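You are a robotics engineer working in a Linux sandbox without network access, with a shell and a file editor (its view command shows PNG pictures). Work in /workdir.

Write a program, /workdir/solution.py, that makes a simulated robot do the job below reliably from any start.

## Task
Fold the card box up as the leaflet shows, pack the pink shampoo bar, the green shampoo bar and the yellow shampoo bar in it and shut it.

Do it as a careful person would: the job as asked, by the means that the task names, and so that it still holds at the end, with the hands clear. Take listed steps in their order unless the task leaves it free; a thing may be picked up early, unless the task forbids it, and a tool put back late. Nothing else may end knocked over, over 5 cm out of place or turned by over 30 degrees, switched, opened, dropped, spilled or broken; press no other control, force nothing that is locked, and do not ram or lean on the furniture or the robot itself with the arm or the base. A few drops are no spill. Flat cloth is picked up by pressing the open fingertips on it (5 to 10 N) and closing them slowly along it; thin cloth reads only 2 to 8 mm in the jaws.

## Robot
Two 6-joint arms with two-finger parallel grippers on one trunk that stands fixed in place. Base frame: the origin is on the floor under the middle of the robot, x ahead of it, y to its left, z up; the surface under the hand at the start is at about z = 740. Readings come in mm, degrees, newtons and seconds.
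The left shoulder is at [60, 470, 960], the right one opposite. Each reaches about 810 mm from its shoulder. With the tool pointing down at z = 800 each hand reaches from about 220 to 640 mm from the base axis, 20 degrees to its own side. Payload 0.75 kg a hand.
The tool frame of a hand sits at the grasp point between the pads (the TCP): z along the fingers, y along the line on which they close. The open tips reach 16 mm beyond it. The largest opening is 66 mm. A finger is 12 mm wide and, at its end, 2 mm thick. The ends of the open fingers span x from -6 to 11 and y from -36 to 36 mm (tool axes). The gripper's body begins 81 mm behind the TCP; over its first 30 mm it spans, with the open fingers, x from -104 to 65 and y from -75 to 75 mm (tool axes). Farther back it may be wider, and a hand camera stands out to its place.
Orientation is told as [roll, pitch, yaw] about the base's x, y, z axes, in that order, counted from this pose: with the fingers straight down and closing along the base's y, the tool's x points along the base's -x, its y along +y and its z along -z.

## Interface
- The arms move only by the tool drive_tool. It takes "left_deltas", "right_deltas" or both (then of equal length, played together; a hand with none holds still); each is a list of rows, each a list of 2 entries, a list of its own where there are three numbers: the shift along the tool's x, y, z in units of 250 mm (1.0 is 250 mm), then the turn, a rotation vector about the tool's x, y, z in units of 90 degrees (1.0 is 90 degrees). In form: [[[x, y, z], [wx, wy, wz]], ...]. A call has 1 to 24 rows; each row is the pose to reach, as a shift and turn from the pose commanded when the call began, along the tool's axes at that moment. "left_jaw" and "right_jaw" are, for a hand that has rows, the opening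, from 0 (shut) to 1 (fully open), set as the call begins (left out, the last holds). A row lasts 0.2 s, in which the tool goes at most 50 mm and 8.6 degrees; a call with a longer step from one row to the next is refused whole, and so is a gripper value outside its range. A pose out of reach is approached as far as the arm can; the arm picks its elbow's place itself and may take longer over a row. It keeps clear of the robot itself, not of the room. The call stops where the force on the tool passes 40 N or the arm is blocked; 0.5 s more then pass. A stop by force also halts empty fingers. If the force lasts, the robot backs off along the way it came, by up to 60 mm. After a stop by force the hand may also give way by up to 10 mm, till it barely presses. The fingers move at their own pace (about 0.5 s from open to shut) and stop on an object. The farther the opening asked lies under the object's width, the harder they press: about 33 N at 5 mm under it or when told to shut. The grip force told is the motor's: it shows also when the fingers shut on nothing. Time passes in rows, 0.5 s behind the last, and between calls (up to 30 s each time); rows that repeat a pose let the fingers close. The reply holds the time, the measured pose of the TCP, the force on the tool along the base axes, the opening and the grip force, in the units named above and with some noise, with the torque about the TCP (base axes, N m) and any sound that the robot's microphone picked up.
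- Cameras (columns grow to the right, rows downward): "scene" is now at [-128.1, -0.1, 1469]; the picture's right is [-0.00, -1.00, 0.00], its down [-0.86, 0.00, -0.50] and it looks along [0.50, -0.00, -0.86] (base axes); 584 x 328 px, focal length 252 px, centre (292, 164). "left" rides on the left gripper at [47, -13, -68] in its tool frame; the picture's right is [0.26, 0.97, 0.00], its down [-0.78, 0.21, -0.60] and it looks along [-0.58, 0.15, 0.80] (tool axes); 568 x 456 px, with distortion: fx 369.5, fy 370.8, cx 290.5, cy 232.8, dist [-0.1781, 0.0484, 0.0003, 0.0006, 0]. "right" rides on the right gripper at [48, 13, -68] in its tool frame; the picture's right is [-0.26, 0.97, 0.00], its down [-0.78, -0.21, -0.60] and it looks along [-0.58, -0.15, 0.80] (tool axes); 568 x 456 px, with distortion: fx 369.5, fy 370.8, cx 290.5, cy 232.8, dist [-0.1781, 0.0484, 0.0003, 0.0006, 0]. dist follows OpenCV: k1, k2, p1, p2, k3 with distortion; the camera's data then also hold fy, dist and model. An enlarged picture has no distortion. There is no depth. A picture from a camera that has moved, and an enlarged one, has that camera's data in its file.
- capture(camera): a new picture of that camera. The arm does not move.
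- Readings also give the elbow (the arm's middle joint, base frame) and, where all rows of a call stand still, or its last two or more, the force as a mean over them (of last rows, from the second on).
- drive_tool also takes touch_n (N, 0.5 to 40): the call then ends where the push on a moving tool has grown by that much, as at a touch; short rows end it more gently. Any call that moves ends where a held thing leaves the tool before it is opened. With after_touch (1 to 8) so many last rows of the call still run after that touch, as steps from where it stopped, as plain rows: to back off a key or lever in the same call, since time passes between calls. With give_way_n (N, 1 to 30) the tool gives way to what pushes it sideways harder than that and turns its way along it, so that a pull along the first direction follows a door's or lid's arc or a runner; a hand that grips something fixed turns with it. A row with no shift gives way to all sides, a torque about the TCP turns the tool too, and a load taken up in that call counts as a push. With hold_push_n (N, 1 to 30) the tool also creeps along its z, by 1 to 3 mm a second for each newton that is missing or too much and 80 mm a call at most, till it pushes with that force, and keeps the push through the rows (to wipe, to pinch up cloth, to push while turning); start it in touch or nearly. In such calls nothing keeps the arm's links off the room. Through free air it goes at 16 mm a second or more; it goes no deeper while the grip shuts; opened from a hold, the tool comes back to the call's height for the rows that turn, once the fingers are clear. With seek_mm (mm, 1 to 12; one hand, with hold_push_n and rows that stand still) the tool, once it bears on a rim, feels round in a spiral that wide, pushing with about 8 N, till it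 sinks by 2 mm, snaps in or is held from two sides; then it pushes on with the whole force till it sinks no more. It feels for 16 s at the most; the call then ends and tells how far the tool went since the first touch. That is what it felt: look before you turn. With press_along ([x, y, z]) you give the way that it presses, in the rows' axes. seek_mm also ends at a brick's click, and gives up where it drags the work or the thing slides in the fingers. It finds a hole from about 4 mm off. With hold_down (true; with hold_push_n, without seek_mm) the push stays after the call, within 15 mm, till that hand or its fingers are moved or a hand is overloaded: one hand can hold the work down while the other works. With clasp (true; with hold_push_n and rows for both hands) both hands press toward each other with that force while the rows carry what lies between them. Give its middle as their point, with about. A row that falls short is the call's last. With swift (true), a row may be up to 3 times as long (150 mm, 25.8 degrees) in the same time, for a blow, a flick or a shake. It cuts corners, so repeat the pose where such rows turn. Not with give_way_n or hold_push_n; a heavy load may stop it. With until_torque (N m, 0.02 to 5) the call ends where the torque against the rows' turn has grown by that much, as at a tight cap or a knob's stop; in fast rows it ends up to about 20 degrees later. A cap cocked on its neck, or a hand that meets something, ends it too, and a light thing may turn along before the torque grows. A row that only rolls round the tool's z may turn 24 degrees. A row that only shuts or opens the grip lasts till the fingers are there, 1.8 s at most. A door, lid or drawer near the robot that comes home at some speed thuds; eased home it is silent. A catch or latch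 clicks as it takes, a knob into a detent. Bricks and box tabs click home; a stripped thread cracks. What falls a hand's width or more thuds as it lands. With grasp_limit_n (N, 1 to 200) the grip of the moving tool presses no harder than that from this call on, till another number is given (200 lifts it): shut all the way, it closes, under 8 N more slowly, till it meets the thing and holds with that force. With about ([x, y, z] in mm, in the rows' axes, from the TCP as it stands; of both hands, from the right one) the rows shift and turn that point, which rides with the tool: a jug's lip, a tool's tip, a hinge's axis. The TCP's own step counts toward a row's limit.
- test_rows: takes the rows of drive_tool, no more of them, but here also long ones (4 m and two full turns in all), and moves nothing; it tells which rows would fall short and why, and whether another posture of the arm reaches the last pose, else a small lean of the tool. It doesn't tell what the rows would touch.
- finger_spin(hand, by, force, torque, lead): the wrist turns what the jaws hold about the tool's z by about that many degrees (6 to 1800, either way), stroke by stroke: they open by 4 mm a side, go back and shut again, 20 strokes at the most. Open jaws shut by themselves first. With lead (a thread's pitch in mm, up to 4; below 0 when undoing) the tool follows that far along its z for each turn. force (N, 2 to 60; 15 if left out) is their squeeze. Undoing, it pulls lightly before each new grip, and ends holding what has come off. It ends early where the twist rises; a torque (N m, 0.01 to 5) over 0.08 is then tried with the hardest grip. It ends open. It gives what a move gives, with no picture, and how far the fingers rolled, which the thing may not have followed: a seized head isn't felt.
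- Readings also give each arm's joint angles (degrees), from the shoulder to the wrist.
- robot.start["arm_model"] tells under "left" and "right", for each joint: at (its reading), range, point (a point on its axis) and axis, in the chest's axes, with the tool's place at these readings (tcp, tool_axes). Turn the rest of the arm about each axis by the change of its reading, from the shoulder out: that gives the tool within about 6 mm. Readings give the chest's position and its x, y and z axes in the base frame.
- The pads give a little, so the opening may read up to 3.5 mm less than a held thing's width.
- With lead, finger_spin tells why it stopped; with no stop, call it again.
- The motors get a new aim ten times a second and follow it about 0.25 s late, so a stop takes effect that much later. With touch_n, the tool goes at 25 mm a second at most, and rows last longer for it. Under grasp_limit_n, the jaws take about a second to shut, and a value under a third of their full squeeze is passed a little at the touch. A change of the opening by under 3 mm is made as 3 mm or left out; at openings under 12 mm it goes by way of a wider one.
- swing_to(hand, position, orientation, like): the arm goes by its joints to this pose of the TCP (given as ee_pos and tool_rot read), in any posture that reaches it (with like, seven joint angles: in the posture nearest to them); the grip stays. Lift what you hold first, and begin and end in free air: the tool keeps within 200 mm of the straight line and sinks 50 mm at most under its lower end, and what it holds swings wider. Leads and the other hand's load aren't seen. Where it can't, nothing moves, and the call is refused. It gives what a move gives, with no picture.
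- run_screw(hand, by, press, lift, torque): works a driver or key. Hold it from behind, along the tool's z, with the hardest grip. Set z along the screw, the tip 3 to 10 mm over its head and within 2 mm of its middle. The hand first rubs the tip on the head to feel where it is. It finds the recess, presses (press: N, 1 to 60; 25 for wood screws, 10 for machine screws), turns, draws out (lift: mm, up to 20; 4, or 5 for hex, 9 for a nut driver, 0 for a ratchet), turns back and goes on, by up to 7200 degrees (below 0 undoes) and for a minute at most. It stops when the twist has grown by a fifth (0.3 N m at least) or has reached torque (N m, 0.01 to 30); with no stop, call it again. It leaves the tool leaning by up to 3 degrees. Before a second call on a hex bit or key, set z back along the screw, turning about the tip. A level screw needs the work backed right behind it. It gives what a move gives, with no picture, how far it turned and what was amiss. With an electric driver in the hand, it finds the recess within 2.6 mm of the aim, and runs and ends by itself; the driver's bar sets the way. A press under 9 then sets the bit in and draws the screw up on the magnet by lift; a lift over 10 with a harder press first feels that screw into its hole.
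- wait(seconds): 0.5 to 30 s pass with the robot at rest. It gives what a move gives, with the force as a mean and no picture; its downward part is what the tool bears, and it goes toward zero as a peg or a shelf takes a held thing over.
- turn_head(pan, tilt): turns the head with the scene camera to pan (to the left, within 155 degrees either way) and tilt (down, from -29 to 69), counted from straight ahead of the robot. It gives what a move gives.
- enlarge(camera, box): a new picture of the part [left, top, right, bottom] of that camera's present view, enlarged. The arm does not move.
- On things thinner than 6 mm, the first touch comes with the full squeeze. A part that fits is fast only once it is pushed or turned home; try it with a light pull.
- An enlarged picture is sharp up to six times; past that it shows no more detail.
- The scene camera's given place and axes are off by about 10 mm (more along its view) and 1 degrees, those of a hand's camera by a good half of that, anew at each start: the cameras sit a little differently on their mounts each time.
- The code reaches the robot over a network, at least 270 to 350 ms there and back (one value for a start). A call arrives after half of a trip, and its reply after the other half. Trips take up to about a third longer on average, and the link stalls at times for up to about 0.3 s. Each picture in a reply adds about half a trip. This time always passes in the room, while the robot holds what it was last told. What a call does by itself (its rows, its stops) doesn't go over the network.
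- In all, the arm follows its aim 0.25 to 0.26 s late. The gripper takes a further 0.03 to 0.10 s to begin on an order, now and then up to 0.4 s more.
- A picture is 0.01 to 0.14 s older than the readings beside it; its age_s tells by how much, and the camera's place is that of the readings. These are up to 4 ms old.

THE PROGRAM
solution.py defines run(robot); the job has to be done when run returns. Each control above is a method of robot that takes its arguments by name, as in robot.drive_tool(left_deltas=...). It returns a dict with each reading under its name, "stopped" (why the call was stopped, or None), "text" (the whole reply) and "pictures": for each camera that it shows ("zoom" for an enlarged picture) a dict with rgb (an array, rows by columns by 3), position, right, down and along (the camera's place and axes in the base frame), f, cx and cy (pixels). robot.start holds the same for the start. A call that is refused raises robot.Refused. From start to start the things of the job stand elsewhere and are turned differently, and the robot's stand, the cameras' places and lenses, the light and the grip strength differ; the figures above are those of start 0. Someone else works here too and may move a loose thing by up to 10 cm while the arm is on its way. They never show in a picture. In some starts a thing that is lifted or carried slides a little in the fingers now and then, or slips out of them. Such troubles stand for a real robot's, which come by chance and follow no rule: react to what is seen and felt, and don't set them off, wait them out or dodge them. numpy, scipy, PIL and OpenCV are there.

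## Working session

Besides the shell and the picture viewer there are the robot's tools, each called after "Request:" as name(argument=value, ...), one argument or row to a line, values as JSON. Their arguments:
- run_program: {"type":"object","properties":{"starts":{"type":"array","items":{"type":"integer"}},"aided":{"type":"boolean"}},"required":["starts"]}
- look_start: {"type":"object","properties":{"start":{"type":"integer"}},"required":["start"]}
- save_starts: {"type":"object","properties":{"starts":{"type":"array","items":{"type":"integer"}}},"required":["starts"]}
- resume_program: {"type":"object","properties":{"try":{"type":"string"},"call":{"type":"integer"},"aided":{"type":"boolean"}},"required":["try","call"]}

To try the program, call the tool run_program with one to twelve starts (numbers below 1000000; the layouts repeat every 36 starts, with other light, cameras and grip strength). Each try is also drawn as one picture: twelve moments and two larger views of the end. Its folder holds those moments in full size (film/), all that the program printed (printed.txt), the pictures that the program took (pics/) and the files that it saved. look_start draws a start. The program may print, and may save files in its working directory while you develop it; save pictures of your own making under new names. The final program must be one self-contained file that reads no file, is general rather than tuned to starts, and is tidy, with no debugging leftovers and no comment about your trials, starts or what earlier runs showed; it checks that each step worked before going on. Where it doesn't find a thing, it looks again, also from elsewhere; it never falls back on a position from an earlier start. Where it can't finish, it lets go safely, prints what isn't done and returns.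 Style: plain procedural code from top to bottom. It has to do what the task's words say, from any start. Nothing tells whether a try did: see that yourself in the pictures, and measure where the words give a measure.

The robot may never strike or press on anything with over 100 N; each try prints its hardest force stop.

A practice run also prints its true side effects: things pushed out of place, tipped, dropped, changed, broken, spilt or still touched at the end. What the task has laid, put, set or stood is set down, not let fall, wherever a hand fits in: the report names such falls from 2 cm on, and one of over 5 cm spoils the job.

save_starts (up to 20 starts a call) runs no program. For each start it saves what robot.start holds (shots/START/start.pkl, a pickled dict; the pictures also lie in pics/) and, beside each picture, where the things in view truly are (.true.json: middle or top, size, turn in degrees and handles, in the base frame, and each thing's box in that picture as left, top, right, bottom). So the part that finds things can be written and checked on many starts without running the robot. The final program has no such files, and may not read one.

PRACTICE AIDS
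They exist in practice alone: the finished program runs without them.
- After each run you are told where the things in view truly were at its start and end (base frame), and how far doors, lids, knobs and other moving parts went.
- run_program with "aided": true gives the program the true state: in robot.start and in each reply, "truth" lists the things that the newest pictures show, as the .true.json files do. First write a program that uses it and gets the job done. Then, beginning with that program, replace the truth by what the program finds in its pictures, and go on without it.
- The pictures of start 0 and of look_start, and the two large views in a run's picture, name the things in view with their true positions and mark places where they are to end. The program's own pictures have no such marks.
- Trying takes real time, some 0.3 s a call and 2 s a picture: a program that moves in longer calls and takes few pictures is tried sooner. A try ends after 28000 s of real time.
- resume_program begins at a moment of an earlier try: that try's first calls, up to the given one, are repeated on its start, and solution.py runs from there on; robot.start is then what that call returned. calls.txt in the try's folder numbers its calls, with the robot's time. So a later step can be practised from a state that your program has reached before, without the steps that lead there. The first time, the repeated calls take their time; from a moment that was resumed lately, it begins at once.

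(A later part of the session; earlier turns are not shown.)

View /workdir/start0/pics/000_scene.png

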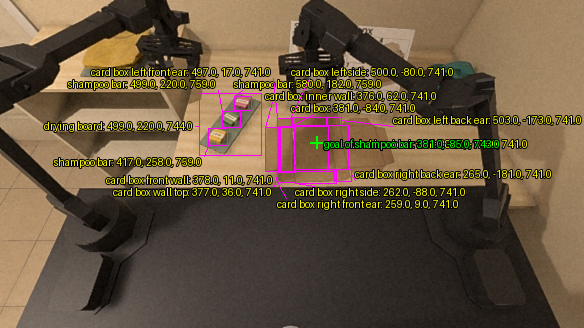

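```bash
cd /workdir; ls runs/026_start8 runs/026_start8/pics runs/026_start8/film; cat runs/026_start8/printed.txt; ls pics shots/8 shots/8/pics; cat lay.py; python3 lay.py
```

```text
runs/026_start8:
calls.txt
film
film.png
log.pkl
pics
printed.txt
solution.py

runs/026_start8/film:
00_0s.png
01_6s.png
02_19s.png
03_31s.png
04_43s.png
05_55s.png
06_72s.png
07_87s.png
08_104s.png
09_118s.png
10_131s.png
11_143s.png

runs/026_start8/pics:
000_left.json
000_left.png
000_right.json
000_right.png
000_scene.json
000_scene.png
006_scene.json
006_scene.png
090_zoom.json
090_zoom.png
dragged w0.0 f26 [ 28.8 185.5   3.3] [ 28.8 185.5   3.3] F [4. 8. 5.] [357.0, -137.0, 741.0] 172.0 0 []
hold w0.0 f26 [ 23.3 -42.6   2.6] [ 23.3 -42.6   2.6] F [-6. 14. 25.] [356.0, -139.0, 741.0] 172.0 0 []
x side [-0.1 -1.   0. ]
[ 32.8  46.   77.8   3.8  60.1 -51.2]
down w65.5 f0 [-80.9  39.4   6.9] [-146.1   39.3    0.9] F [-3. -3. 14.] [356.0, -139.0, 741.0] 172.0 0 [0.3]
edge w66.0 f0 [-73.9  37.8   7.1] [-139.7   37.6    0.9] F [16.  2.  4.] [356.0, -139.0, 741.0] 172.0 0 [0.3]
th12 w66.0 f0 [-72.7  39.   14. ] [-138.4   39.3    7.7] F [15.  3. -7.] [355.0, -140.0, 741.0] 171.0 0 [9.0]
th24 w66.0 f1 [-70.   42.   18.9] [-135.7   42.5   12.2] F [14.  2. -8.] [354.0, -141.0, 741.0] 170.0 0 [14.5]
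th48 w66.0 f0 [-44.6  34.2  32.8] [-110.    33.4   24.7] F [ 8.  6. -4.] [353.0, -142.0, 741.0] 170.0 0 [0.0]
down w65.2 f0 [-81.8  41.    6.6] [-146.7   39.     0.7] F [-0.  0. 14.] [353.0, -142.0, 741.0] 170.0 0 [0.0]
edge w66.0 f0 [-74.6  39.4   7.1] [-140.3   37.4    1. ] F [15.  1.  5.] [353.0, -142.0, 741.0] 170.0 0 [0.0]
th12 w66.0 f0 [-73.4  40.6  13.9] [-139.1   38.5    7.8] F [15.  2. -7.] [353.0, -142.0, 741.0] 170.0 0 [8.8]
th24 w66.0 f0 [-69.8  44.4  20.1] [-135.4   42.8   13.4] F [12.  0. -7.] [351.0, -143.0, 741.0] 169.0 0 [15.7]
th48 w66.0 f0 [-44.6  36.9  32.4] [-110.1   33.5   24.4] F [ 8.  6. -5.] [350.0, -143.0, 741.0] 168.0 0 [0.5]
down w65.5 f0 [-81.8  43.6   6.5] [-146.9   39.3    0.6] F [-3. -2. 14.] [351.0, -144.0, 741.0] 168.0 0 [0.5]
edge w66.0 f0 [-74.8  42.3   6.6] [-140.4   37.9    0.8] F [15.  0.  5.] [351.0, -144.0, 741.0] 168.0 0 [0.4]
th12 w66.0 f0 [-73.7  43.6  13.4] [-139.2   39.4    7.2] F [13.  2. -6.] [350.0, -144.0, 741.0] 168.0 0 [8.6]
th24 w66.0 f0 [-70.5  46.4  19.4] [-136.1   42.6   12.9] F [16.  2. -7.] [348.0, -145.0, 741.0] 167.0 0 [16.1]
th48 w66.0 f0 [-62.   47.7  35.1] [-127.6   44.2   28.6] F [13.  2. -5.] [348.0, -145.0, 741.0] 167.0 0 [38.8]
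th95 w66.0 f0 [-33.   42.5  40.8] [-98.7  38.8  35.6] F [ 7.  1. -0.] [348.0, -145.0, 741.0] 167.0 0 [82.6]
top w65.8 f0 [-6.1 40.1 24. ] [-71.6  36.1  18.7] F [-0. -4. 20.] [348.0, -145.0, 741.0] 167.0 0 [142.2]
free w66.0 f0 [-50.4  43.6  76. ] [-116.    38.8   70.5] F [-0. -0. -3.] [348.0, -145.0, 741.0] 167.0 0 [75.0]
dragged w0.0 f26 [-42.4  17.6   3.2] [-42.4  17.6   3.2] F [-10.  -3.  12.] [389.0, -144.0, 741.0] 165.0 0 []
hold w0.0 f26 [-20.2 -42.3   3.1] [-20.2 -42.3   3.1] F [-6.  7. 23.] [390.0, -146.0, 741.0] 165.0 0 []
x side [-0.3 -1.   0. ]
[ 59.7  27.7 115.1  -8.2  36.2  -8.7]
down w65.5 f0 [148.7  38.4   0.4] [83.5 38.2  6. ] F [-1. -2. 16.] [390.0, -146.0, 741.0] 165.0 0 [0.4]
edge w66.0 f1 [146.4  38.2   0.4] [80.6 36.4  6. ] F [-18.  -6.  16.] [390.0, -146.0, 741.0] 165.0 0 [0.4]
th12 w66.0 f1 [139.4  39.4   8.8] [73.7 38.5 14.8] F [-6.  3. -9.] [392.0, -147.0, 741.0] 165.0 0 [11.1]
th24 w65.7 f0 [123.9  38.6  20.7] [58.5 39.8 26.9] F [-1. -0. -5.] [392.0, -147.0, 741.0] 165.0 0 [0.0]
down w65.5 f0 [148.8  38.2   0.4] [83.6 37.9  6.4] F [ 0.  1. 16.] [392.0, -147.0, 741.0] 165.0 0 [0.0]
edge w66.0 f1 [148.2  38.3   0.1] [82.5 36.8  5.7] F [-18.  -5.  17.] [392.0, -147.0, 741.0] 165.0 0 [0.0]
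th12 w65.7 f0 [124.3  38.2  13.2] [59.  39.5 19.7] F [ 0. -0. -4.] [393.0, -147.0, 741.0] 166.0 0 [0.2]
down w65.4 f0 [149.3  36.6   0.4] [84.2 37.1  6.2] F [-3. -4. 16.] [393.0, -147.0, 741.0] 166.0 0 [0.2]
edge w66.0 f1 [148.9  36.9   0.3] [83.1 35.9  6. ] F [-20.  -7.  18.] [393.0, -147.0, 741.0] 166.0 0 [0.2]
th12 w65.7 f0 [124.8  37.8  13.5] [59.5 40.1 20. ] F [ 0.  0. -4.] [393.0, -147.0, 741.0] 166.0 0 [0.0]
th95 w65.7 f0 [84.1 38.9 30.9] [18.7 40.7 37.1] F [-5. -5.  2.] [393.0, -147.0, 741.0] 166.0 0 [0.0]
top w65.7 f0 [63.5 35.9  6. ] [-1.9 36.5 11.7] F [-7. -4.  8.] [393.0, -147.0, 741.0] 166.0 0 [0.0]
free w65.7 f0 [115.1  37.2  68.8] [49.6 38.4 74.3] F [-0. -1. -4.] [393.0, -148.0, 741.0] 166.0 0 [0.0]
STOP stopped in row 6 (left hand): the force on the tool passed its limit at 40 N (the readings are from after the stop); the commanded pose is now the measured one
pics:

shots/8:
pics
start.pkl

shots/8/pics:
000_left.json
000_left.png
000_left.true.json
000_right.json
000_right.png
000_right.true.json
000_scene.json
000_scene.png
000_scene.true.json
import json,glob,pickle
for s in range(36):
    T={}
    bars=[]
    for c in ['scene','left','right']:
        d=json.load(open(f'shots/{s}/pics/000_{c}.true.json'))
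        for t in d['things']:
            if t['name']=='shampoo bar':
                if t['centre'] not in [b[0] for b in bars]: bars.append((t['centre'],t['yaw'],t['size']))
            else: T[t['name']]=t
    b=T.get('card box',{})
    g=lambda n,k:T.get(n,{}).get(k)
    st=pickle.load(open(f'shots/{s}/start.pkl','rb'))
    print(s,b.get('centre'),b.get('yaw'),b.get('size'),'| board',g('drying board','centre'),g('drying board','yaw'),'| leaf',g('box leaflet','centre'),g('box leaflet','yaw'),[(x[0][:2],x[1]) for x in bars], [k for k in T if not k.startswith('card box') and k not in ('drying board','box leaflet')], st['chest position'],st['arm_model']['left']['point'][1], st['pictures']['scene']['position'])
d=json.load(open(f'shots/1/pics/000_scene.true.json'))
for t in d['things']: print(t)
0 [381.0, -84.0, 741.0] -178.0 [193.0, 143.0, 3.0] | board [499.0, 220.0, 744.0] 65.0 | leaf None None [([580.0, 182.0], 71.0), ([499.0, 220.0], 57.0), ([417.0, 258.0], 68.0)] [] [-0.1, -0.0, 960.1] [60.0, 470.0, 0.0] [-1.281e+02 -1.000e-01  1.469e+03]
1 [337.0, -182.0, 741.0] 177.0 [193.0, 143.0, 3.0] | board [411.0, 175.0, 744.0] 148.0 | leaf [628.0, -239.0, 873.0] -97.0 [([459.0, 251.0], 154.0), ([411.0, 175.0], 140.0), ([363.0, 98.0], 151.0)] [] [-0.1, 0.0, 960.0] [60.0, 470.0, 0.0] [-119.7    2.8 1491.3]
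2 [352.0, -143.0, 741.0] -175.0 [193.0, 143.0, 3.0] | board [431.0, 192.0, 744.0] 26.0 | leaf None None [([470.0, 111.0], 32.0), ([431.0, 192.0], 18.0), ([391.0, 273.0], 29.0)] [] [-0.0, -0.2, 960.1] [60.0, 470.0, 0.0] [-131.2   36.9 1487.5]
3 [372.0, -110.0, 741.0] 154.0 [193.0, 143.0, 3.0] | board None None | leaf None None [([390.0, 241.0], -105.0), ([474.0, 209.0], -119.0), ([558.0, 176.0], -108.0)] [] [0.0, 0.2, 960.0] [60.0, 470.0, 0.0] [-125.1  -25.4 1489.3]
4 [409.0, -84.0, 741.0] -158.0 [193.0, 143.0, 3.0] | board None None | leaf None None [([429.0, 245.0], -92.0), ([518.0, 232.0], -106.0), ([607.0, 220.0], -95.0)] [] [-0.0, -0.0, 960.0] [60.0, 470.0, 0.0] [-133.9   26.8 1480.1]
5 [345.0, -258.0, 741.0] -147.0 [193.0, 143.0, 3.0] | board [428.0, 122.0, 744.0] -68.0 | leaf None None [([344.0, 89.0], -62.0), ([428.0, 122.0], -76.0), ([511.0, 155.0], -65.0)] [] [0.0, 0.0, 959.9] [60.0, 470.0, 0.0] [-136.7  -21.7 1475.9]
6 [305.0, -66.0, 741.0] 146.0 [193.0, 143.0, 3.0] | board [440.0, 285.0, 744.0] -104.0 | leaf None None [([352.0, 307.0], -98.0), ([440.0, 285.0], -112.0), ([527.0, 263.0], -101.0)] [] [-0.1, 0.0, 960.1] [60.0, 470.0, 0.0] [-126.2    7.6 1483.7]
7 [339.0, -206.0, 741.0] 160.0 [193.0, 143.0, 3.0] | board [561.0, 153.0, 744.0] -1.0 | leaf None None [([560.0, 63.0], 5.0), ([561.0, 153.0], -9.0), ([562.0, 243.0], 2.0)] [] [-0.1, -0.0, 960.2] [60.0, 470.0, 0.0] [-145.8  -26.  1469.8]
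8 [400.0, 9.0, 741.0] 172.0 [193.0, 143.0, 3.0] | board [386.0, 325.0, 744.0] -108.0 | leaf None None [([300.0, 353.0], -102.0), ([386.0, 325.0], -116.0), ([471.0, 297.0], -105.0)] [] [0.0, -0.1, 960.1] [60.0, 470.0, 0.0] [-151.9   38.3 1470.4]
9 [318.0, -173.0, 741.0] 176.0 [193.0, 143.0, 3.0] | board [420.0, 193.0, 744.0] -11.0 | leaf None None [([404.0, 105.0], -5.0), ([420.0, 193.0], -19.0), ([437.0, 281.0], -8.0)] [] [-0.1, 0.2, 960.0] [60.0, 470.0, 0.0] [-119.   -16.4 1494.6]
10 [337.0, -142.0, 741.0] -168.0 [193.0, 143.0, 3.0] | board [482.0, 256.0, 744.0] -154.0 | leaf None None [([442.0, 337.0], -148.0), ([482.0, 256.0], -162.0), ([522.0, 176.0], -151.0)] [] [0.1, -0.1, 960.1] [60.0, 470.0, 0.0] [-121.2  -14.6 1490.9]
11 [411.0, -40.0, 741.0] -161.0 [193.0, 143.0, 3.0] | board [448.0, 248.0, 744.0] 115.0 | leaf None None [([530.0, 286.0], 121.0), ([448.0, 248.0], 107.0), ([366.0, 210.0], 118.0)] [] [0.1, -0.0, 960.1] [60.0, 470.0, 0.0] [-119.8   23.4 1486.4]
12 [361.0, -182.0, 741.0] -24.0 [193.0, 143.0, 3.0] | board [436.0, 215.0, 744.0] 100.0 | leaf None None [([525.0, 230.0], 106.0), ([436.0, 215.0], 92.0), ([347.0, 200.0], 103.0)] [] [-0.2, -0.2, 960.0] [60.0, 470.0, 0.0] [-127.7   20.6 1484.6]
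13 [353.0, -141.0, 741.0] 150.0 [193.0, 143.0, 3.0] | board [495.0, 212.0, 744.0] 114.0 | leaf None None [([577.0, 248.0], 120.0), ([495.0, 212.0], 106.0), ([413.0, 175.0], 117.0)] [] [0.0, -0.2, 960.2] [60.0, 470.0, 0.0] [-114.5  -10.  1500. ]
14 [378.0, -183.0, 741.0] 167.0 [193.0, 143.0, 3.0] | board [502.0, 161.0, 744.0] 112.0 | leaf None None [([586.0, 194.0], 118.0), ([502.0, 161.0], 104.0), ([418.0, 128.0], 115.0)] [] [-0.1, -0.1, 960.0] [60.0, 470.0, 0.0] [-122.2  -21.2 1491.5]
15 [452.0, -86.0, 741.0] -150.0 [193.0, 143.0, 3.0] | board [467.0, 179.0, 744.0] -86.0 | leaf None None [([377.0, 173.0], -80.0), ([467.0, 179.0], -94.0), ([556.0, 186.0], -83.0)] [] [0.0, -0.2, 960.0] [60.0, 470.0, 0.0] [-129.7  -11.2 1480.3]
16 [399.0, -133.0, 741.0] 168.0 [193.0, 143.0, 3.0] | board [431.0, 208.0, 744.0] 5.0 | leaf None None [([439.0, 118.0], 11.0), ([431.0, 208.0], -3.0), ([424.0, 297.0], 8.0)] [] [0.0, -0.1, 959.9] [60.0, 470.0, 0.0] [-128.3  -22.6 1484.5]
17 [323.0, -81.0, 741.0] 10.0 [193.0, 143.0, 3.0] | board [519.0, 272.0, 744.0] 114.0 | leaf None None [([601.0, 309.0], 120.0), ([519.0, 272.0], 106.0), ([437.0, 236.0], 117.0)] [] [0.1, 0.1, 959.9] [60.0, 470.0, 0.0] [-125.6  -11.3 1484.9]
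18 [357.0, -114.0, 741.0] 166.0 [193.0, 143.0, 3.0] | board None None | leaf None None [([574.0, 184.0], 64.0), ([497.0, 231.0], 50.0), ([421.0, 279.0], 61.0)] [] [0.1, -0.0, 959.9] [60.0, 470.0, 0.0] [-121.9    9.5 1489.1]
19 [419.0, -299.0, 741.0] 178.0 [193.0, 143.0, 3.0] | board [395.0, 71.0, 744.0] 14.0 | leaf None None [([418.0, -16.0], 20.0), ([395.0, 71.0], 6.0), ([373.0, 159.0], 17.0)] [] [0.1, -0.0, 960.0] [60.0, 470.0, 0.0] [-127.7  -28.7 1487.5]
20 [332.0, -37.0, 741.0] -141.0 [193.0, 143.0, 3.0] | board [428.0, 394.0, 744.0] -97.0 | leaf None None [([339.0, 404.0], -90.0), ([428.0, 394.0], -104.0), ([517.0, 384.0], -93.0)] [] [-0.1, 0.1, 959.9] [60.0, 470.0, 0.0] [-122.3   -5.7 1488.1]
21 [367.0, -77.0, 741.0] 153.0 [193.0, 143.0, 3.0] | board [501.0, 259.0, 744.0] -64.0 | leaf None None [([421.0, 220.0], -58.0), ([501.0, 259.0], -72.0), ([582.0, 299.0], -61.0)] [] [0.1, -0.0, 960.1] [60.0, 470.0, 0.0] [-119.8   14.1 1492.9]
22 [275.0, -122.0, 741.0] 177.0 [193.0, 143.0, 3.0] | board [422.0, 199.0, 744.0] 11.0 | leaf [640.0, -146.0, 873.0] -87.0 [([440.0, 111.0], 17.0), ([422.0, 199.0], 3.0), ([404.0, 287.0], 14.0)] [] [0.2, 0.0, 960.0] [60.0, 470.0, 0.0] [-124.5   24.2 1489.6]
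23 [339.0, -200.0, 741.0] 158.0 [193.0, 143.0, 3.0] | board [414.0, 165.0, 744.0] -83.0 | leaf [661.0, -166.0, 873.0] -97.0 [([324.0, 155.0], -77.0), ([414.0, 165.0], -91.0), ([503.0, 175.0], -80.0)] [] [0.0, -0.1, 960.1] [60.0, 470.0, 0.0] [-125.3  -21.1 1487.5]
24 [344.0, -198.0, 741.0] -179.0 [193.0, 143.0, 3.0] | board [436.0, 225.0, 744.0] -67.0 | leaf None None [([353.0, 190.0], -61.0), ([436.0, 225.0], -75.0), ([519.0, 261.0], -64.0)] [] [-0.0, 0.1, 960.0] [60.0, 470.0, 0.0] [-143.2  -23.9 1471.1]
25 [290.0, -9.0, 741.0] 164.0 [193.0, 143.0, 3.0] | board [525.0, 255.0, 744.0] 73.0 | leaf None None [([611.0, 228.0], 79.0), ([525.0, 255.0], 65.0), ([439.0, 281.0], 76.0)] [] [0.2, 0.0, 960.0] [60.0, 470.0, 0.0] [-132.2   -7.6 1477.5]
26 [374.0, -177.0, 741.0] -20.0 [193.0, 143.0, 3.0] | board [425.0, 279.0, 744.0] -93.0 | leaf None None [([335.0, 283.0], -87.0), ([425.0, 279.0], -101.0), ([515.0, 274.0], -90.0)] [] [0.3, -0.1, 959.9] [60.0, 470.0, 0.0] [-140.8  -15.1 1470.9]
27 [398.0, -26.0, 741.0] -172.0 [193.0, 143.0, 3.0] | board [340.0, 348.0, 744.0] 178.0 | leaf None None [([343.0, 438.0], -176.0), ([340.0, 348.0], 170.0), ([336.0, 258.0], -179.0)] [] [-0.3, 0.2, 959.9] [60.0, 470.0, 0.0] [-1.1630e+02  3.0000e-01  1.4964e+03]
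28 [438.0, -121.0, 741.0] -179.0 [193.0, 143.0, 3.0] | board None None | leaf None None [([568.0, 295.0], 173.0), ([549.0, 207.0], 159.0), ([529.0, 119.0], 170.0)] [] [0.2, 0.1, 960.0] [60.0, 470.0, 0.0] [-121.6  -19.8 1491.8]
29 [387.0, -220.0, 741.0] -166.0 [193.0, 143.0, 3.0] | board [414.0, 156.0, 744.0] 139.0 | leaf None None [([473.0, 224.0], 145.0), ([414.0, 156.0], 131.0), ([355.0, 88.0], 142.0)] [] [0.0, 0.1, 959.8] [60.0, 470.0, 0.0] [-126.1  -11.2 1484.2]
30 [292.0, -107.0, 741.0] 145.0 [193.0, 143.0, 3.0] | board [516.0, 165.0, 744.0] 118.0 | leaf None None [([596.0, 208.0], 124.0), ([516.0, 165.0], 110.0), ([437.0, 122.0], 121.0)] [] [-0.1, -0.1, 960.0] [60.0, 470.0, 0.0] [-140.5  -17.  1471.6]
31 [314.0, -134.0, 741.0] -178.0 [193.0, 143.0, 3.0] | board None None | leaf [677.0, -230.0, 873.0] -83.0 [([480.0, 88.0], -74.0), ([569.0, 104.0], -88.0), ([657.0, 119.0], -77.0)] [] [-0.1, 0.1, 960.0] [60.0, 470.0, 0.0] [-144.4  -31.7 1472.8]
32 [301.0, -228.0, 741.0] 179.0 [193.0, 143.0, 3.0] | board [445.0, 175.0, 744.0] 17.0 | leaf None None [([471.0, 89.0], 23.0), ([445.0, 175.0], 9.0), ([418.0, 261.0], 20.0)] [] [0.1, 0.2, 960.0] [60.0, 470.0, 0.0] [-145.   -18.8 1468.5]
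33 [424.0, -173.0, 741.0] 158.0 [193.0, 143.0, 3.0] | board [548.0, 136.0, 744.0] 96.0 | leaf None None [([638.0, 146.0], 102.0), ([548.0, 136.0], 88.0), ([459.0, 127.0], 99.0)] [] [0.1, 0.1, 959.8] [60.0, 470.0, 0.0] [-119.1   25.8 1497.7]
34 [406.0, -108.0, 741.0] -159.0 [193.0, 143.0, 3.0] | board None None | leaf None None [([525.0, 228.0], 118.0), ([441.0, 194.0], 104.0), ([358.0, 161.0], 115.0)] [] [-0.1, -0.0, 959.8] [60.0, 470.0, 0.0] [-132.     9.2 1477.9]
35 [316.0, -56.0, 741.0] 160.0 [193.0, 143.0, 3.0] | board [369.0, 282.0, 744.0] -30.0 | leaf None None [([324.0, 204.0], -24.0), ([369.0, 282.0], -38.0), ([414.0, 360.0], -27.0)] [] [0.2, -0.1, 960.0] [60.0, 470.0, 0.0] [-125.4   23.  1488.1]
{'name': 'card box', 'centre': [337.0, -182.0, 741.0], 'size': [193.0, 143.0, 3.0], 'yaw': 177.0, 'tilt': 0, 'foot_top_z': [740.0, 743.0], 'box': [324, 178, 361, 219]}
{'name': 'shampoo bar', 'centre': [459.0, 251.0, 759.0], 'size': [50.0, 50.0, 22.0], 'yaw': 154.0, 'tilt': 0, 'foot_top_z': [748.0, 770.0], 'box': [238, 163, 253, 176]}
{'name': 'card box inside', 'top': [337.0, -184.0, 743.0], 'size': [166.0, 106.0], 'yaw': 177.0}
{'name': 'shampoo bar', 'centre': [411.0, 175.0, 759.0], 'size': [50.0, 50.0, 22.0], 'yaw': 140.0, 'tilt': 0, 'foot_top_z': [748.0, 770.0], 'box': [253, 171, 268, 185]}
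{'name': 'shampoo bar', 'centre': [363.0, 98.0, 759.0], 'size': [50.0, 50.0, 22.0], 'yaw': 151.0, 'tilt': 0, 'foot_top_z': [748.0, 770.0], 'box': [269, 180, 284, 195]}
{'name': 'card box left side', 'centre': [456.0, -188.0, 741.0], 'moves': 'turns', 'axis': [-0.05, -1.0, 0.0], 'pivot': [434.0, -187.0, 741.0], 'now': 0.0, 'shut_open': [90.0, 0.0], 'box': [324, 170, 354, 180]}
{'name': 'card box back wall', 'centre': [333.0, -276.0, 741.0], 'moves': 'turns', 'axis': [-1.0, 0.05, 0.0], 'pivot': [334.0, -254.0, 741.0], 'now': -0.0, 'shut_open': [90.0, 0.0], 'box': [355, 180, 372, 220]}
{'name': 'card box left back ear', 'centre': [452.0, -281.0, 741.0], 'handles': [[442.0, -300.0, 741.0]], 'moves': 'turns', 'axis': [-1.0, 0.05, 0.0], 'pivot': [454.0, -256.0, 741.0], 'now': 0.0, 'shut_open': [90.0, 0.0], 'box': [353, 172, 366, 180]}
{'name': 'drying board', 'centre': [411.0, 175.0, 744.0], 'size': [110.0, 280.0, 8.0], 'yaw': 148.0, 'tilt': 0, 'foot_top_z': [740.0, 748.0], 'box': [231, 160, 293, 204]}
{'name': 'box leaflet', 'centre': [628.0, -239.0, 873.0], 'size': [420.0, 193.0, 265.0], 'yaw': -97.0, 'tilt': 0, 'foot_top_z': [740.0, 1005.0], 'box': [303, 95, 403, 168]}
{'name': 'card box front wall', 'centre': [341.0, -88.0, 741.0], 'moves': 'turns', 'axis': [1.0, -0.05, 0.0], 'pivot': [340.0, -111.0, 741.0], 'now': -0.0, 'shut_open': [90.0, 0.0], 'box': [313, 177, 325, 216]}
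{'name': 'card box left front ear', 'centre': [460.0, -91.0, 741.0], 'handles': [[452.0, -68.0, 741.0]], 'moves': 'turns', 'axis': [1.0, -0.05, 0.0], 'pivot': [460.0, -120.0, 741.0], 'now': -0.0, 'shut_open': [90.0, 0.0], 'box': [312, 170, 324, 177]}
{'name': 'card box lid', 'centre': [329.0, -365.0, 741.0], 'moves': 'turns', 'axis': [-1.0, 0.05, 0.0], 'pivot': [332.0, -299.0, 741.0], 'now': 0.0, 'shut_open': [90.0, 0.0], 'box': [365, 181, 406, 222]}
{'name': 'card box left lid wing', 'centre': [437.0, -373.0, 741.0], 'handles': [[449.0, -384.0, 741.0]], 'moves': 'turns', 'axis': [-0.05, -1.0, 0.0], 'pivot': [421.0, -370.0, 741.0], 'now': 0.0, 'shut_open': [90.0, 0.0], 'box': [366, 176, 393, 183]}
{'name': 'card box wall top', 'centre': [343.0, -62.0, 741.0], 'moves': 'turns', 'axis': [1.0, -0.05, 0.0], 'pivot': [343.0, -66.0, 741.0], 'now': -0.0, 'shut_open': [90.0, 0.0], 'box': [312, 177, 314, 215]}
{'name': 'card box right side', 'centre': [218.0, -177.0, 741.0], 'moves': 'turns', 'axis': [0.05, 1.0, 0.0], 'pivot': [241.0, -178.0, 741.0], 'now': 0.0, 'shut_open': [90.0, 0.0], 'box': [325, 216, 360, 223]}
```

```bash
cd /workdir; ls runs/002_start1/pics runs/004_start1/pics | grep png; cat mont.py; cat dev/vis.py; cat dev/flat.py; cat t2.py
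```

```text
000_left.png
000_right.png
000_scene.png
000_left.png
000_right.png
000_scene.png
005_scene.png
006_zoom.png
007_zoom.png
008_zoom.png
009_zoom.png
010_zoom.png
011_zoom.png
import sys,glob
from PIL import Image, ImageDraw
def mont(files,out,cols=3,scale=1.0):
    ims=[Image.open(f).convert('RGB') for f in files]
    w=int(max(i.width for i in ims)*scale);h=int(max(i.height for i in ims)*scale)
    rows=(len(ims)+cols-1)//cols
    W=Image.new('RGB',(w*cols,h*rows))
    for k,(i,f) in enumerate(zip(ims,files)):
        i=i.resize((int(i.width*scale),int(i.height*scale)),Image.LANCZOS)
        ImageDraw.Draw(i).text((3,3),f.split('/')[-1],fill=(0,255,255))
        W.paste(i,(w*(k%cols),h*(k//cols)))
    W.save(out)
if __name__=='__main__':
    mont(sys.argv[3:],'/workdir/m.png',int(sys.argv[1]),float(sys.argv[2]))
import json,numpy as np,cv2
from PIL import Image
def load(f):
    p=json.load(open(f.replace('.png','.json'))); p={k:(np.array(v) if isinstance(v,list) else v) for k,v in p.items()}
    p['rgb']=np.array(Image.open(f).convert('RGB')); return p
def proj(p,X):
    d=np.asarray(X,float)-p['position']; z=d@p['along']; x=d@p['right']/z; y=d@p['down']/z
    if 'dist' in p:
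        k1,k2,p1,p2,k3=p['dist']; r2=x*x+y*y; s=1+k1*r2+k2*r2*r2+k3*r2**3
        x,y=x*s+2*p1*x*y+p2*(r2+2*x*x),y*s+p1*(r2+2*y*y)+2*p2*x*y
    return np.stack([p['f']*x+p['cx'],p.get('fy',p['f'])*y+p['cy']],-1)
def rect(p,c,yaw,z=743,s=2,ur=(-170,170),vr=(-200,320)):
    v,u=np.meshgrid(np.arange(vr[0],vr[1],1/s),np.arange(ur[0],ur[1],1/s))
    a=np.radians(yaw); X=np.stack([c[0]+u*np.cos(a)-v*np.sin(a),c[1]+u*np.sin(a)+v*np.cos(a),0*u+z],-1)
    q=proj(p,X).astype(np.float32)
    return cv2.remap(p['rgb'],q[...,0],q[...,1],cv2.INTER_CUBIC)
import numpy as np, cv2
from scipy.ndimage import map_coordinates
from scipy.spatial.transform import Rotation as Rot
HALF=[(0,-164.8),(35.5,-164.8),(37,-168.2),(69,-168.2),(70.5,-164.8),(91.3,-164.8),(92,-126),(129.3,-126),(139.8,-106.5),(139.8,-68.5),(141.5,-68.5),(141.5,68.5),(139.8,68.5),(139.8,100),(129.3,120),(97,120),(95,124),(108,133),(120,147),(128,164.6),(128,228.5),(93,242),(92,249.6),(86.5,250),(75.4,286.3),(0,286.3)]
OUT=np.array(HALF+[(-u,v) for u,v in HALF[-2:0:-1]],float)
CREASE=[((96.5,-65),(96.5,65)),((-96.5,-65),(-96.5,65)),((-92,71.5),(92,71.5)),((-90,116.6),(90,116.6)),((-84,249.6),(84,249.6)),((92.3,128),(92.3,238)),((-92.3,128),(-92.3,238)),((-28,-71.5),(28,-71.5)),
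  ((103,-68.2),(137,-68.2)),((-103,-68.2),(-137,-68.2)),((103,68.2),(137,68.2)),((-103,68.2),(-137,68.2))]
SLOT=[((38,-64),(68,-64)),((-38,-64),(-68,-64))]
def samples(step=6):
    S=[]
    segs=[(OUT[i],OUT[(i+1)%len(OUT)],0) for i in range(len(OUT))]+[(np.array(a,float),np.array(b,float),1) for a,b in CREASE]+[(np.array(a,float),np.array(b,float),2) for a,b in SLOT]
    for i,(a,b,k) in enumerate(segs):
        l=np.linalg.norm(b-a)
        if l<12: continue
        t=(b-a)/l; n=max(1,int((l-4)/step))
        for j in range(n): S.append(np.r_[a+t*(2+(l-4)*(j+.5)/n),t,k,i])
    return np.array(S)
SM=samples()
def lens(p,d):
    x=d[...,0]/d[...,2]; y=d[...,1]/d[...,2]
    bad=d[...,2]<5
    if 'dist' in p:
        k1,k2,p1,p2,k3=p['dist']; r2=x*x+y*y; s=1+k1*r2+k2*r2*r2+k3*r2**3; bad=bad|(r2>2.2)
        x,y=x*s+2*p1*x*y+p2*(r2+2*x*x),y*s+p1*(r2+2*y*y)+2*p2*x*y
    q=np.stack([p['f']*x+p['cx'],p.get('fy',p['f'])*y+p['cy']],-1); q[bad]=-1e4
    return q
def campose(p):
    u,_,v=np.linalg.svd(np.column_stack([p['right'],p['down'],p['along']])); return np.array(p['position'],float),u@v
def project(p,cam,X): return lens(p,(X-cam[0])@cam[1])
def features(p):
    im=p['rgb'].astype(np.float32); L=np.log(cv2.GaussianBlur(im,(0,0),0.8)+4)
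    lum=L.mean(2); K=L[...,0]-L[...,2]
    ref=np.percentile(lum,80); kref=np.median(K[lum>ref-.3])
    dark=((lum<ref-0.75)&(cv2.GaussianBlur(K,(0,0),2)<kref*0.62))|(lum<ref-1.45)
    dark=cv2.morphologyEx(dark.astype(np.uint8),cv2.MORPH_OPEN,np.ones((7,7),np.uint8))
    dark=cv2.dilate(dark,np.ones((7,7),np.uint8))
    return lum,K,dark.astype(np.float32)
def coarse(p,F,cam,yaws,reach,s=0.5):
    "cam in the prior box frame; returns score, shift, yaw of the blank in that frame"
    lum,K,dark=F; n=int((320+reach)*s); ax=np.arange(-n,n+1)/s
    u,v=np.meshgrid(ax,ax); q=project(p,cam,np.stack([u,v+60,0*u+3],-1)).astype(np.float32)
    px=np.linalg.norm(q[n,n]-q[n,n+1])
    rm=lambda im,b:cv2.remap(im,q[...,0],q[...,1],cv2.INTER_LINEAR,borderValue=b)
    E=cv2.GaussianBlur(rm(cv2.GaussianBlur(K-0.25*lum,(0,0),1.2),0),(0,0),1.0)
    ok=cv2.erode((rm(dark,1)<.01).astype(np.uint8),np.ones((7,7),np.uint8))
    gx=cv2.Sobel(E,cv2.CV_32F,1,0)/8; gy=cv2.Sobel(E,cv2.CV_32F,0,1)/8; m=np.hypot(gx,gy)+0.015
    gx=cv2.GaussianBlur(gx/m*ok,(0,0),1.0); gy=cv2.GaussianBlur(gy/m*ok,(0,0),1.0)
    S=SM[SM[:,4]==0]; r=int(reach*s); best=(-1,)
    for a in yaws:
        c,si=np.cos(np.radians(a)),np.sin(np.radians(a)); M=np.array([[c,-si],[si,c]])
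        P=np.round((S[:,:2]-[0,60])@M.T*s).astype(int)+n; N=np.c_[-S[:,3],S[:,2]]@M.T
        acc=np.zeros((2*r+1,2*r+1),np.float32)
        for (x,y),(nx,ny) in zip(P,N): acc+=nx*gx[y-r:y+r+1,x-r:x+r+1]+ny*gy[y-r:y+r+1,x-r:x+r+1]
        j,i=np.unravel_index(acc.argmax(),acc.shape)
        if acc[j,i]>best[0]: best=(acc[j,i],np.array([(i-r)/s,(j-r)/s+60])-M@[0,60],a)
    return best
def measure(p,F,cam,rng):
    lum,K,dark=F
    X=np.c_[SM[:,:2],np.full(len(SM),3.)]; T=np.c_[SM[:,2:4],np.zeros(len(SM))]; N=np.c_[SM[:,3],-SM[:,2],np.zeros(len(SM))]; kind=SM[:,4]
    X[(kind==0)&(((cam[0]-X)*N).sum(1)>0),2]=0
    X[kind==2,2]=1.5
    q=project(p,cam,X); t=project(p,cam,X+T)-q; tl=np.linalg.norm(t,axis=1)+1e-9; t/=tl[:,None]; n=np.c_[t[:,1],-t[:,0]]
    sc=((project(p,cam,X+N)-q)*n).sum(1); n*=np.sign(sc)[:,None]; sc=np.abs(sc)
    h,w=lum.shape; ok=(q[:,0]>4)&(q[:,0]<w-5)&(q[:,1]>4)&(q[:,1]<h-5)&(sc>0.35)
    idx=np.flatnonzero(ok); o=np.arange(-rng-8,rng+9); al=np.linspace(-2.5,2.5,5)
    g=q[idx,None,None]+o[None,:,None,None]*n[idx,None,None]+al[None,None,:,None]*(t[idx]*tl[idx,None])[:,None,None]
    pr=lambda im:map_coordinates(im,[g[...,1],g[...,0]],order=1,mode='nearest').mean(2)
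    pl,pk,pd=pr(lum),pr(K),pr(dark); out=[]
    for a,i in enumerate(idx):
        if kind[i]==0:
            e=pk[a]-0.3*pl[a]; r=np.convolve(e,[-.5,-1,0,1,.5],'same')/1.5; thr=0.035
        else:
            e=pl[a] if kind[i]==1 else pk[a]; sg=np.clip(sc[i]*1.6,1,3.5); x=np.arange(-8,9)/sg; k=(x*x-1)*np.exp(-x*x/2); k-=k.mean()
            r=np.convolve(e,k/np.abs(k).sum()*2,'same'); thr=0.02
        r=r[8:-8]*(np.convolve(pd[a],np.ones(5),'same')[8:-8]<.01); j=r.argmax()
        if r[j]<thr or j==0 or j==len(r)-1 or r[j-1]==0 or r[j+1]==0: continue
        d=j-rng+0.5*(r[j-1]-r[j+1])/(r[j-1]-2*r[j]+r[j+1]-1e-9)
        out.append(np.r_[X[i],n[i],q[i]@n[i]+d,i,sc[i]])
    return np.array(out).reshape(-1,8)
def moved(cam,x): return cam[0]+x[:3],Rot.from_rotvec(x[3:]/200).as_matrix()@cam[1]
def refine(p,F,cam,rngs=(10,6,4,3)):
    c0=cam; x=np.zeros(6)
    for rng in rngs:
        M=measure(p,F,moved(c0,x),rng)
        if len(M)<12: return None
        res=lambda x:(project(p,moved(c0,x),M[:,:3])*M[:,3:5]).sum(1)-M[:,5]
        for it in range(4):
            r=res(x); J=np.array([(res(x+d*.1)-r)/.1 for d in np.eye(6)]).T; w=1/(1+(r/(rng/5))**2)
            Hs=J.T@(J*w[:,None])+np.eye(6)*0.02; x=x-np.linalg.solve(Hs,J.T@(w*r)+x*0.02)
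    return moved(c0,x),M,res(x),np.linalg.inv(Hs)
def locate(p,cam,yaws=np.arange(-8,8.1,1),reach=30):
    F=features(p); sc,sh,a=coarse(p,F,cam,yaws,reach)
    M=Rot.from_euler('z',a,degrees=True).as_matrix()
    return refine(p,F,(M.T@(cam[0]-np.r_[sh,0]),M.T@cam[1])),sc
def draw(p,cam,M=None,r=None):
    im=p['rgb'].copy()
    for q in project(p,cam,np.c_[SM[:,:2],np.full(len(SM),3.)]):
        if abs(q).max()<2000: im[np.clip(int(round(q[1])),0,im.shape[0]-1),np.clip(int(round(q[0])),0,im.shape[1]-1)]=(0,0,255)
    if M is not None:
        for q,e in zip(project(p,cam,M[:,:3])-M[:,3:5]*r[:,None],r): cv2.circle(im,(int(round(q[0])),int(round(q[1]))),1,(0,255,0) if abs(e)<1 else (255,0,0),-1)
    return im
import sys,pickle,time; sys.path.insert(0,'dev')
from lib2 import *; from scipy.optimize import least_squares
np.set_printoptions(precision=2,suppress=True,linewidth=200)
ALL=pickle.load(open('cal.pkl','rb'))
for run in ('013_start8','013_start0'):
  for h in H:
    S=[a for a in ALL if a['run']==run and a['tag'][0]==h and a['tag'][1]=='pic' and a['inl']>0.66]
    for a in S:
        r=a['r']; p,R=np.array(r[h+'_ee_pos']),rpy2R(r[h+'_tool_rot']); a['q']=ik(h,p,R,np.delete(r[h+'_joint angles'],2))
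        a['m']=(R.T@(a['rep'][0]-p),R.T@a['rep'][1])
        Rb=np.kron(np.eye(2),a['Rb']); a['W']=np.linalg.cholesky(np.linalg.inv(Rb@a['cov']@Rb.T+np.eye(6)*.1)).T
    print(run,h,len(S),np.mean([a['m'][0] for a in S],0),np.std([a['m'][0] for a in S],0))
    def pred(x,a):
        q=a['q']+x[:6]+sag(h,a['q'])*A(0,x[12],x[13],0,x[14]*10,0)
        p,R=fk(h,q)[:2]; p=p+x[15:18]
        R=R@rv(x[18:21])
        return p+R@(a['m'][0]+x[6:9]),R@rv(x[9:12])@a['m'][1]
    def res(x,a):
        c=pred(x,a); return np.r_[c[0]-a['cam'][0],np.radians(logR(c[1]@a['cam'][1].T))*200]
    for name,sig in (('joints+mount',[3]*6+[6]*3+[1]*3+[1e-3]*9),('+flex',[3]*6+[6]*3+[1]*3+[1]*3+[1e-3]*6),('+base',[3]*6+[6]*3+[1]*3+[1]*3+[20]*3+[1e-3]*3)):
        f=lambda x:np.r_[np.concatenate([a['W']@res(x,a) for a in S]),x/np.array(sig)]
        o=least_squares(f,np.zeros(21),loss='cauchy',f_scale=2.5)
        E=np.array([res(o.x,a) for a in S])
        print('  ',name,'cost %.0f'%o.cost,o.x[:6],o.x[6:9],o.x[9:12],o.x[12:15],o.x[15:18],'mad',np.median(np.abs(E),0))
```

View /workdir/runs/026_start8/film.png

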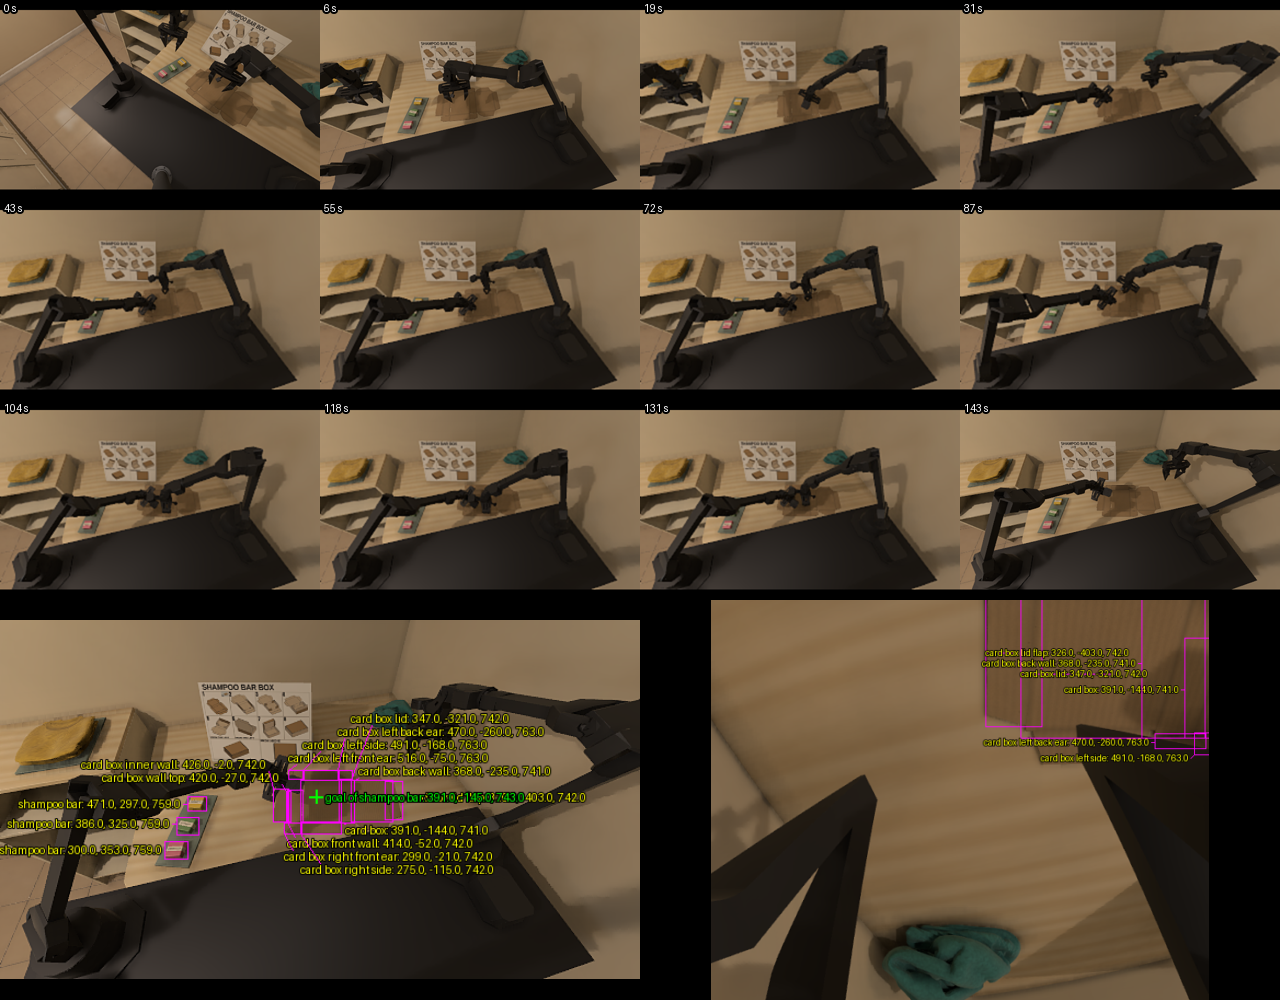

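```bash
cd /workdir; python3 mont.py 2 1.1 runs/004_start1/pics/006_zoom.png runs/004_start1/pics/007_zoom.png runs/004_start1/pics/008_zoom.png runs/004_start1/pics/009_zoom.png runs/004_start1/pics/010_zoom.png runs/004_start1/pics/011_zoom.png
```

```text
(no output)
```

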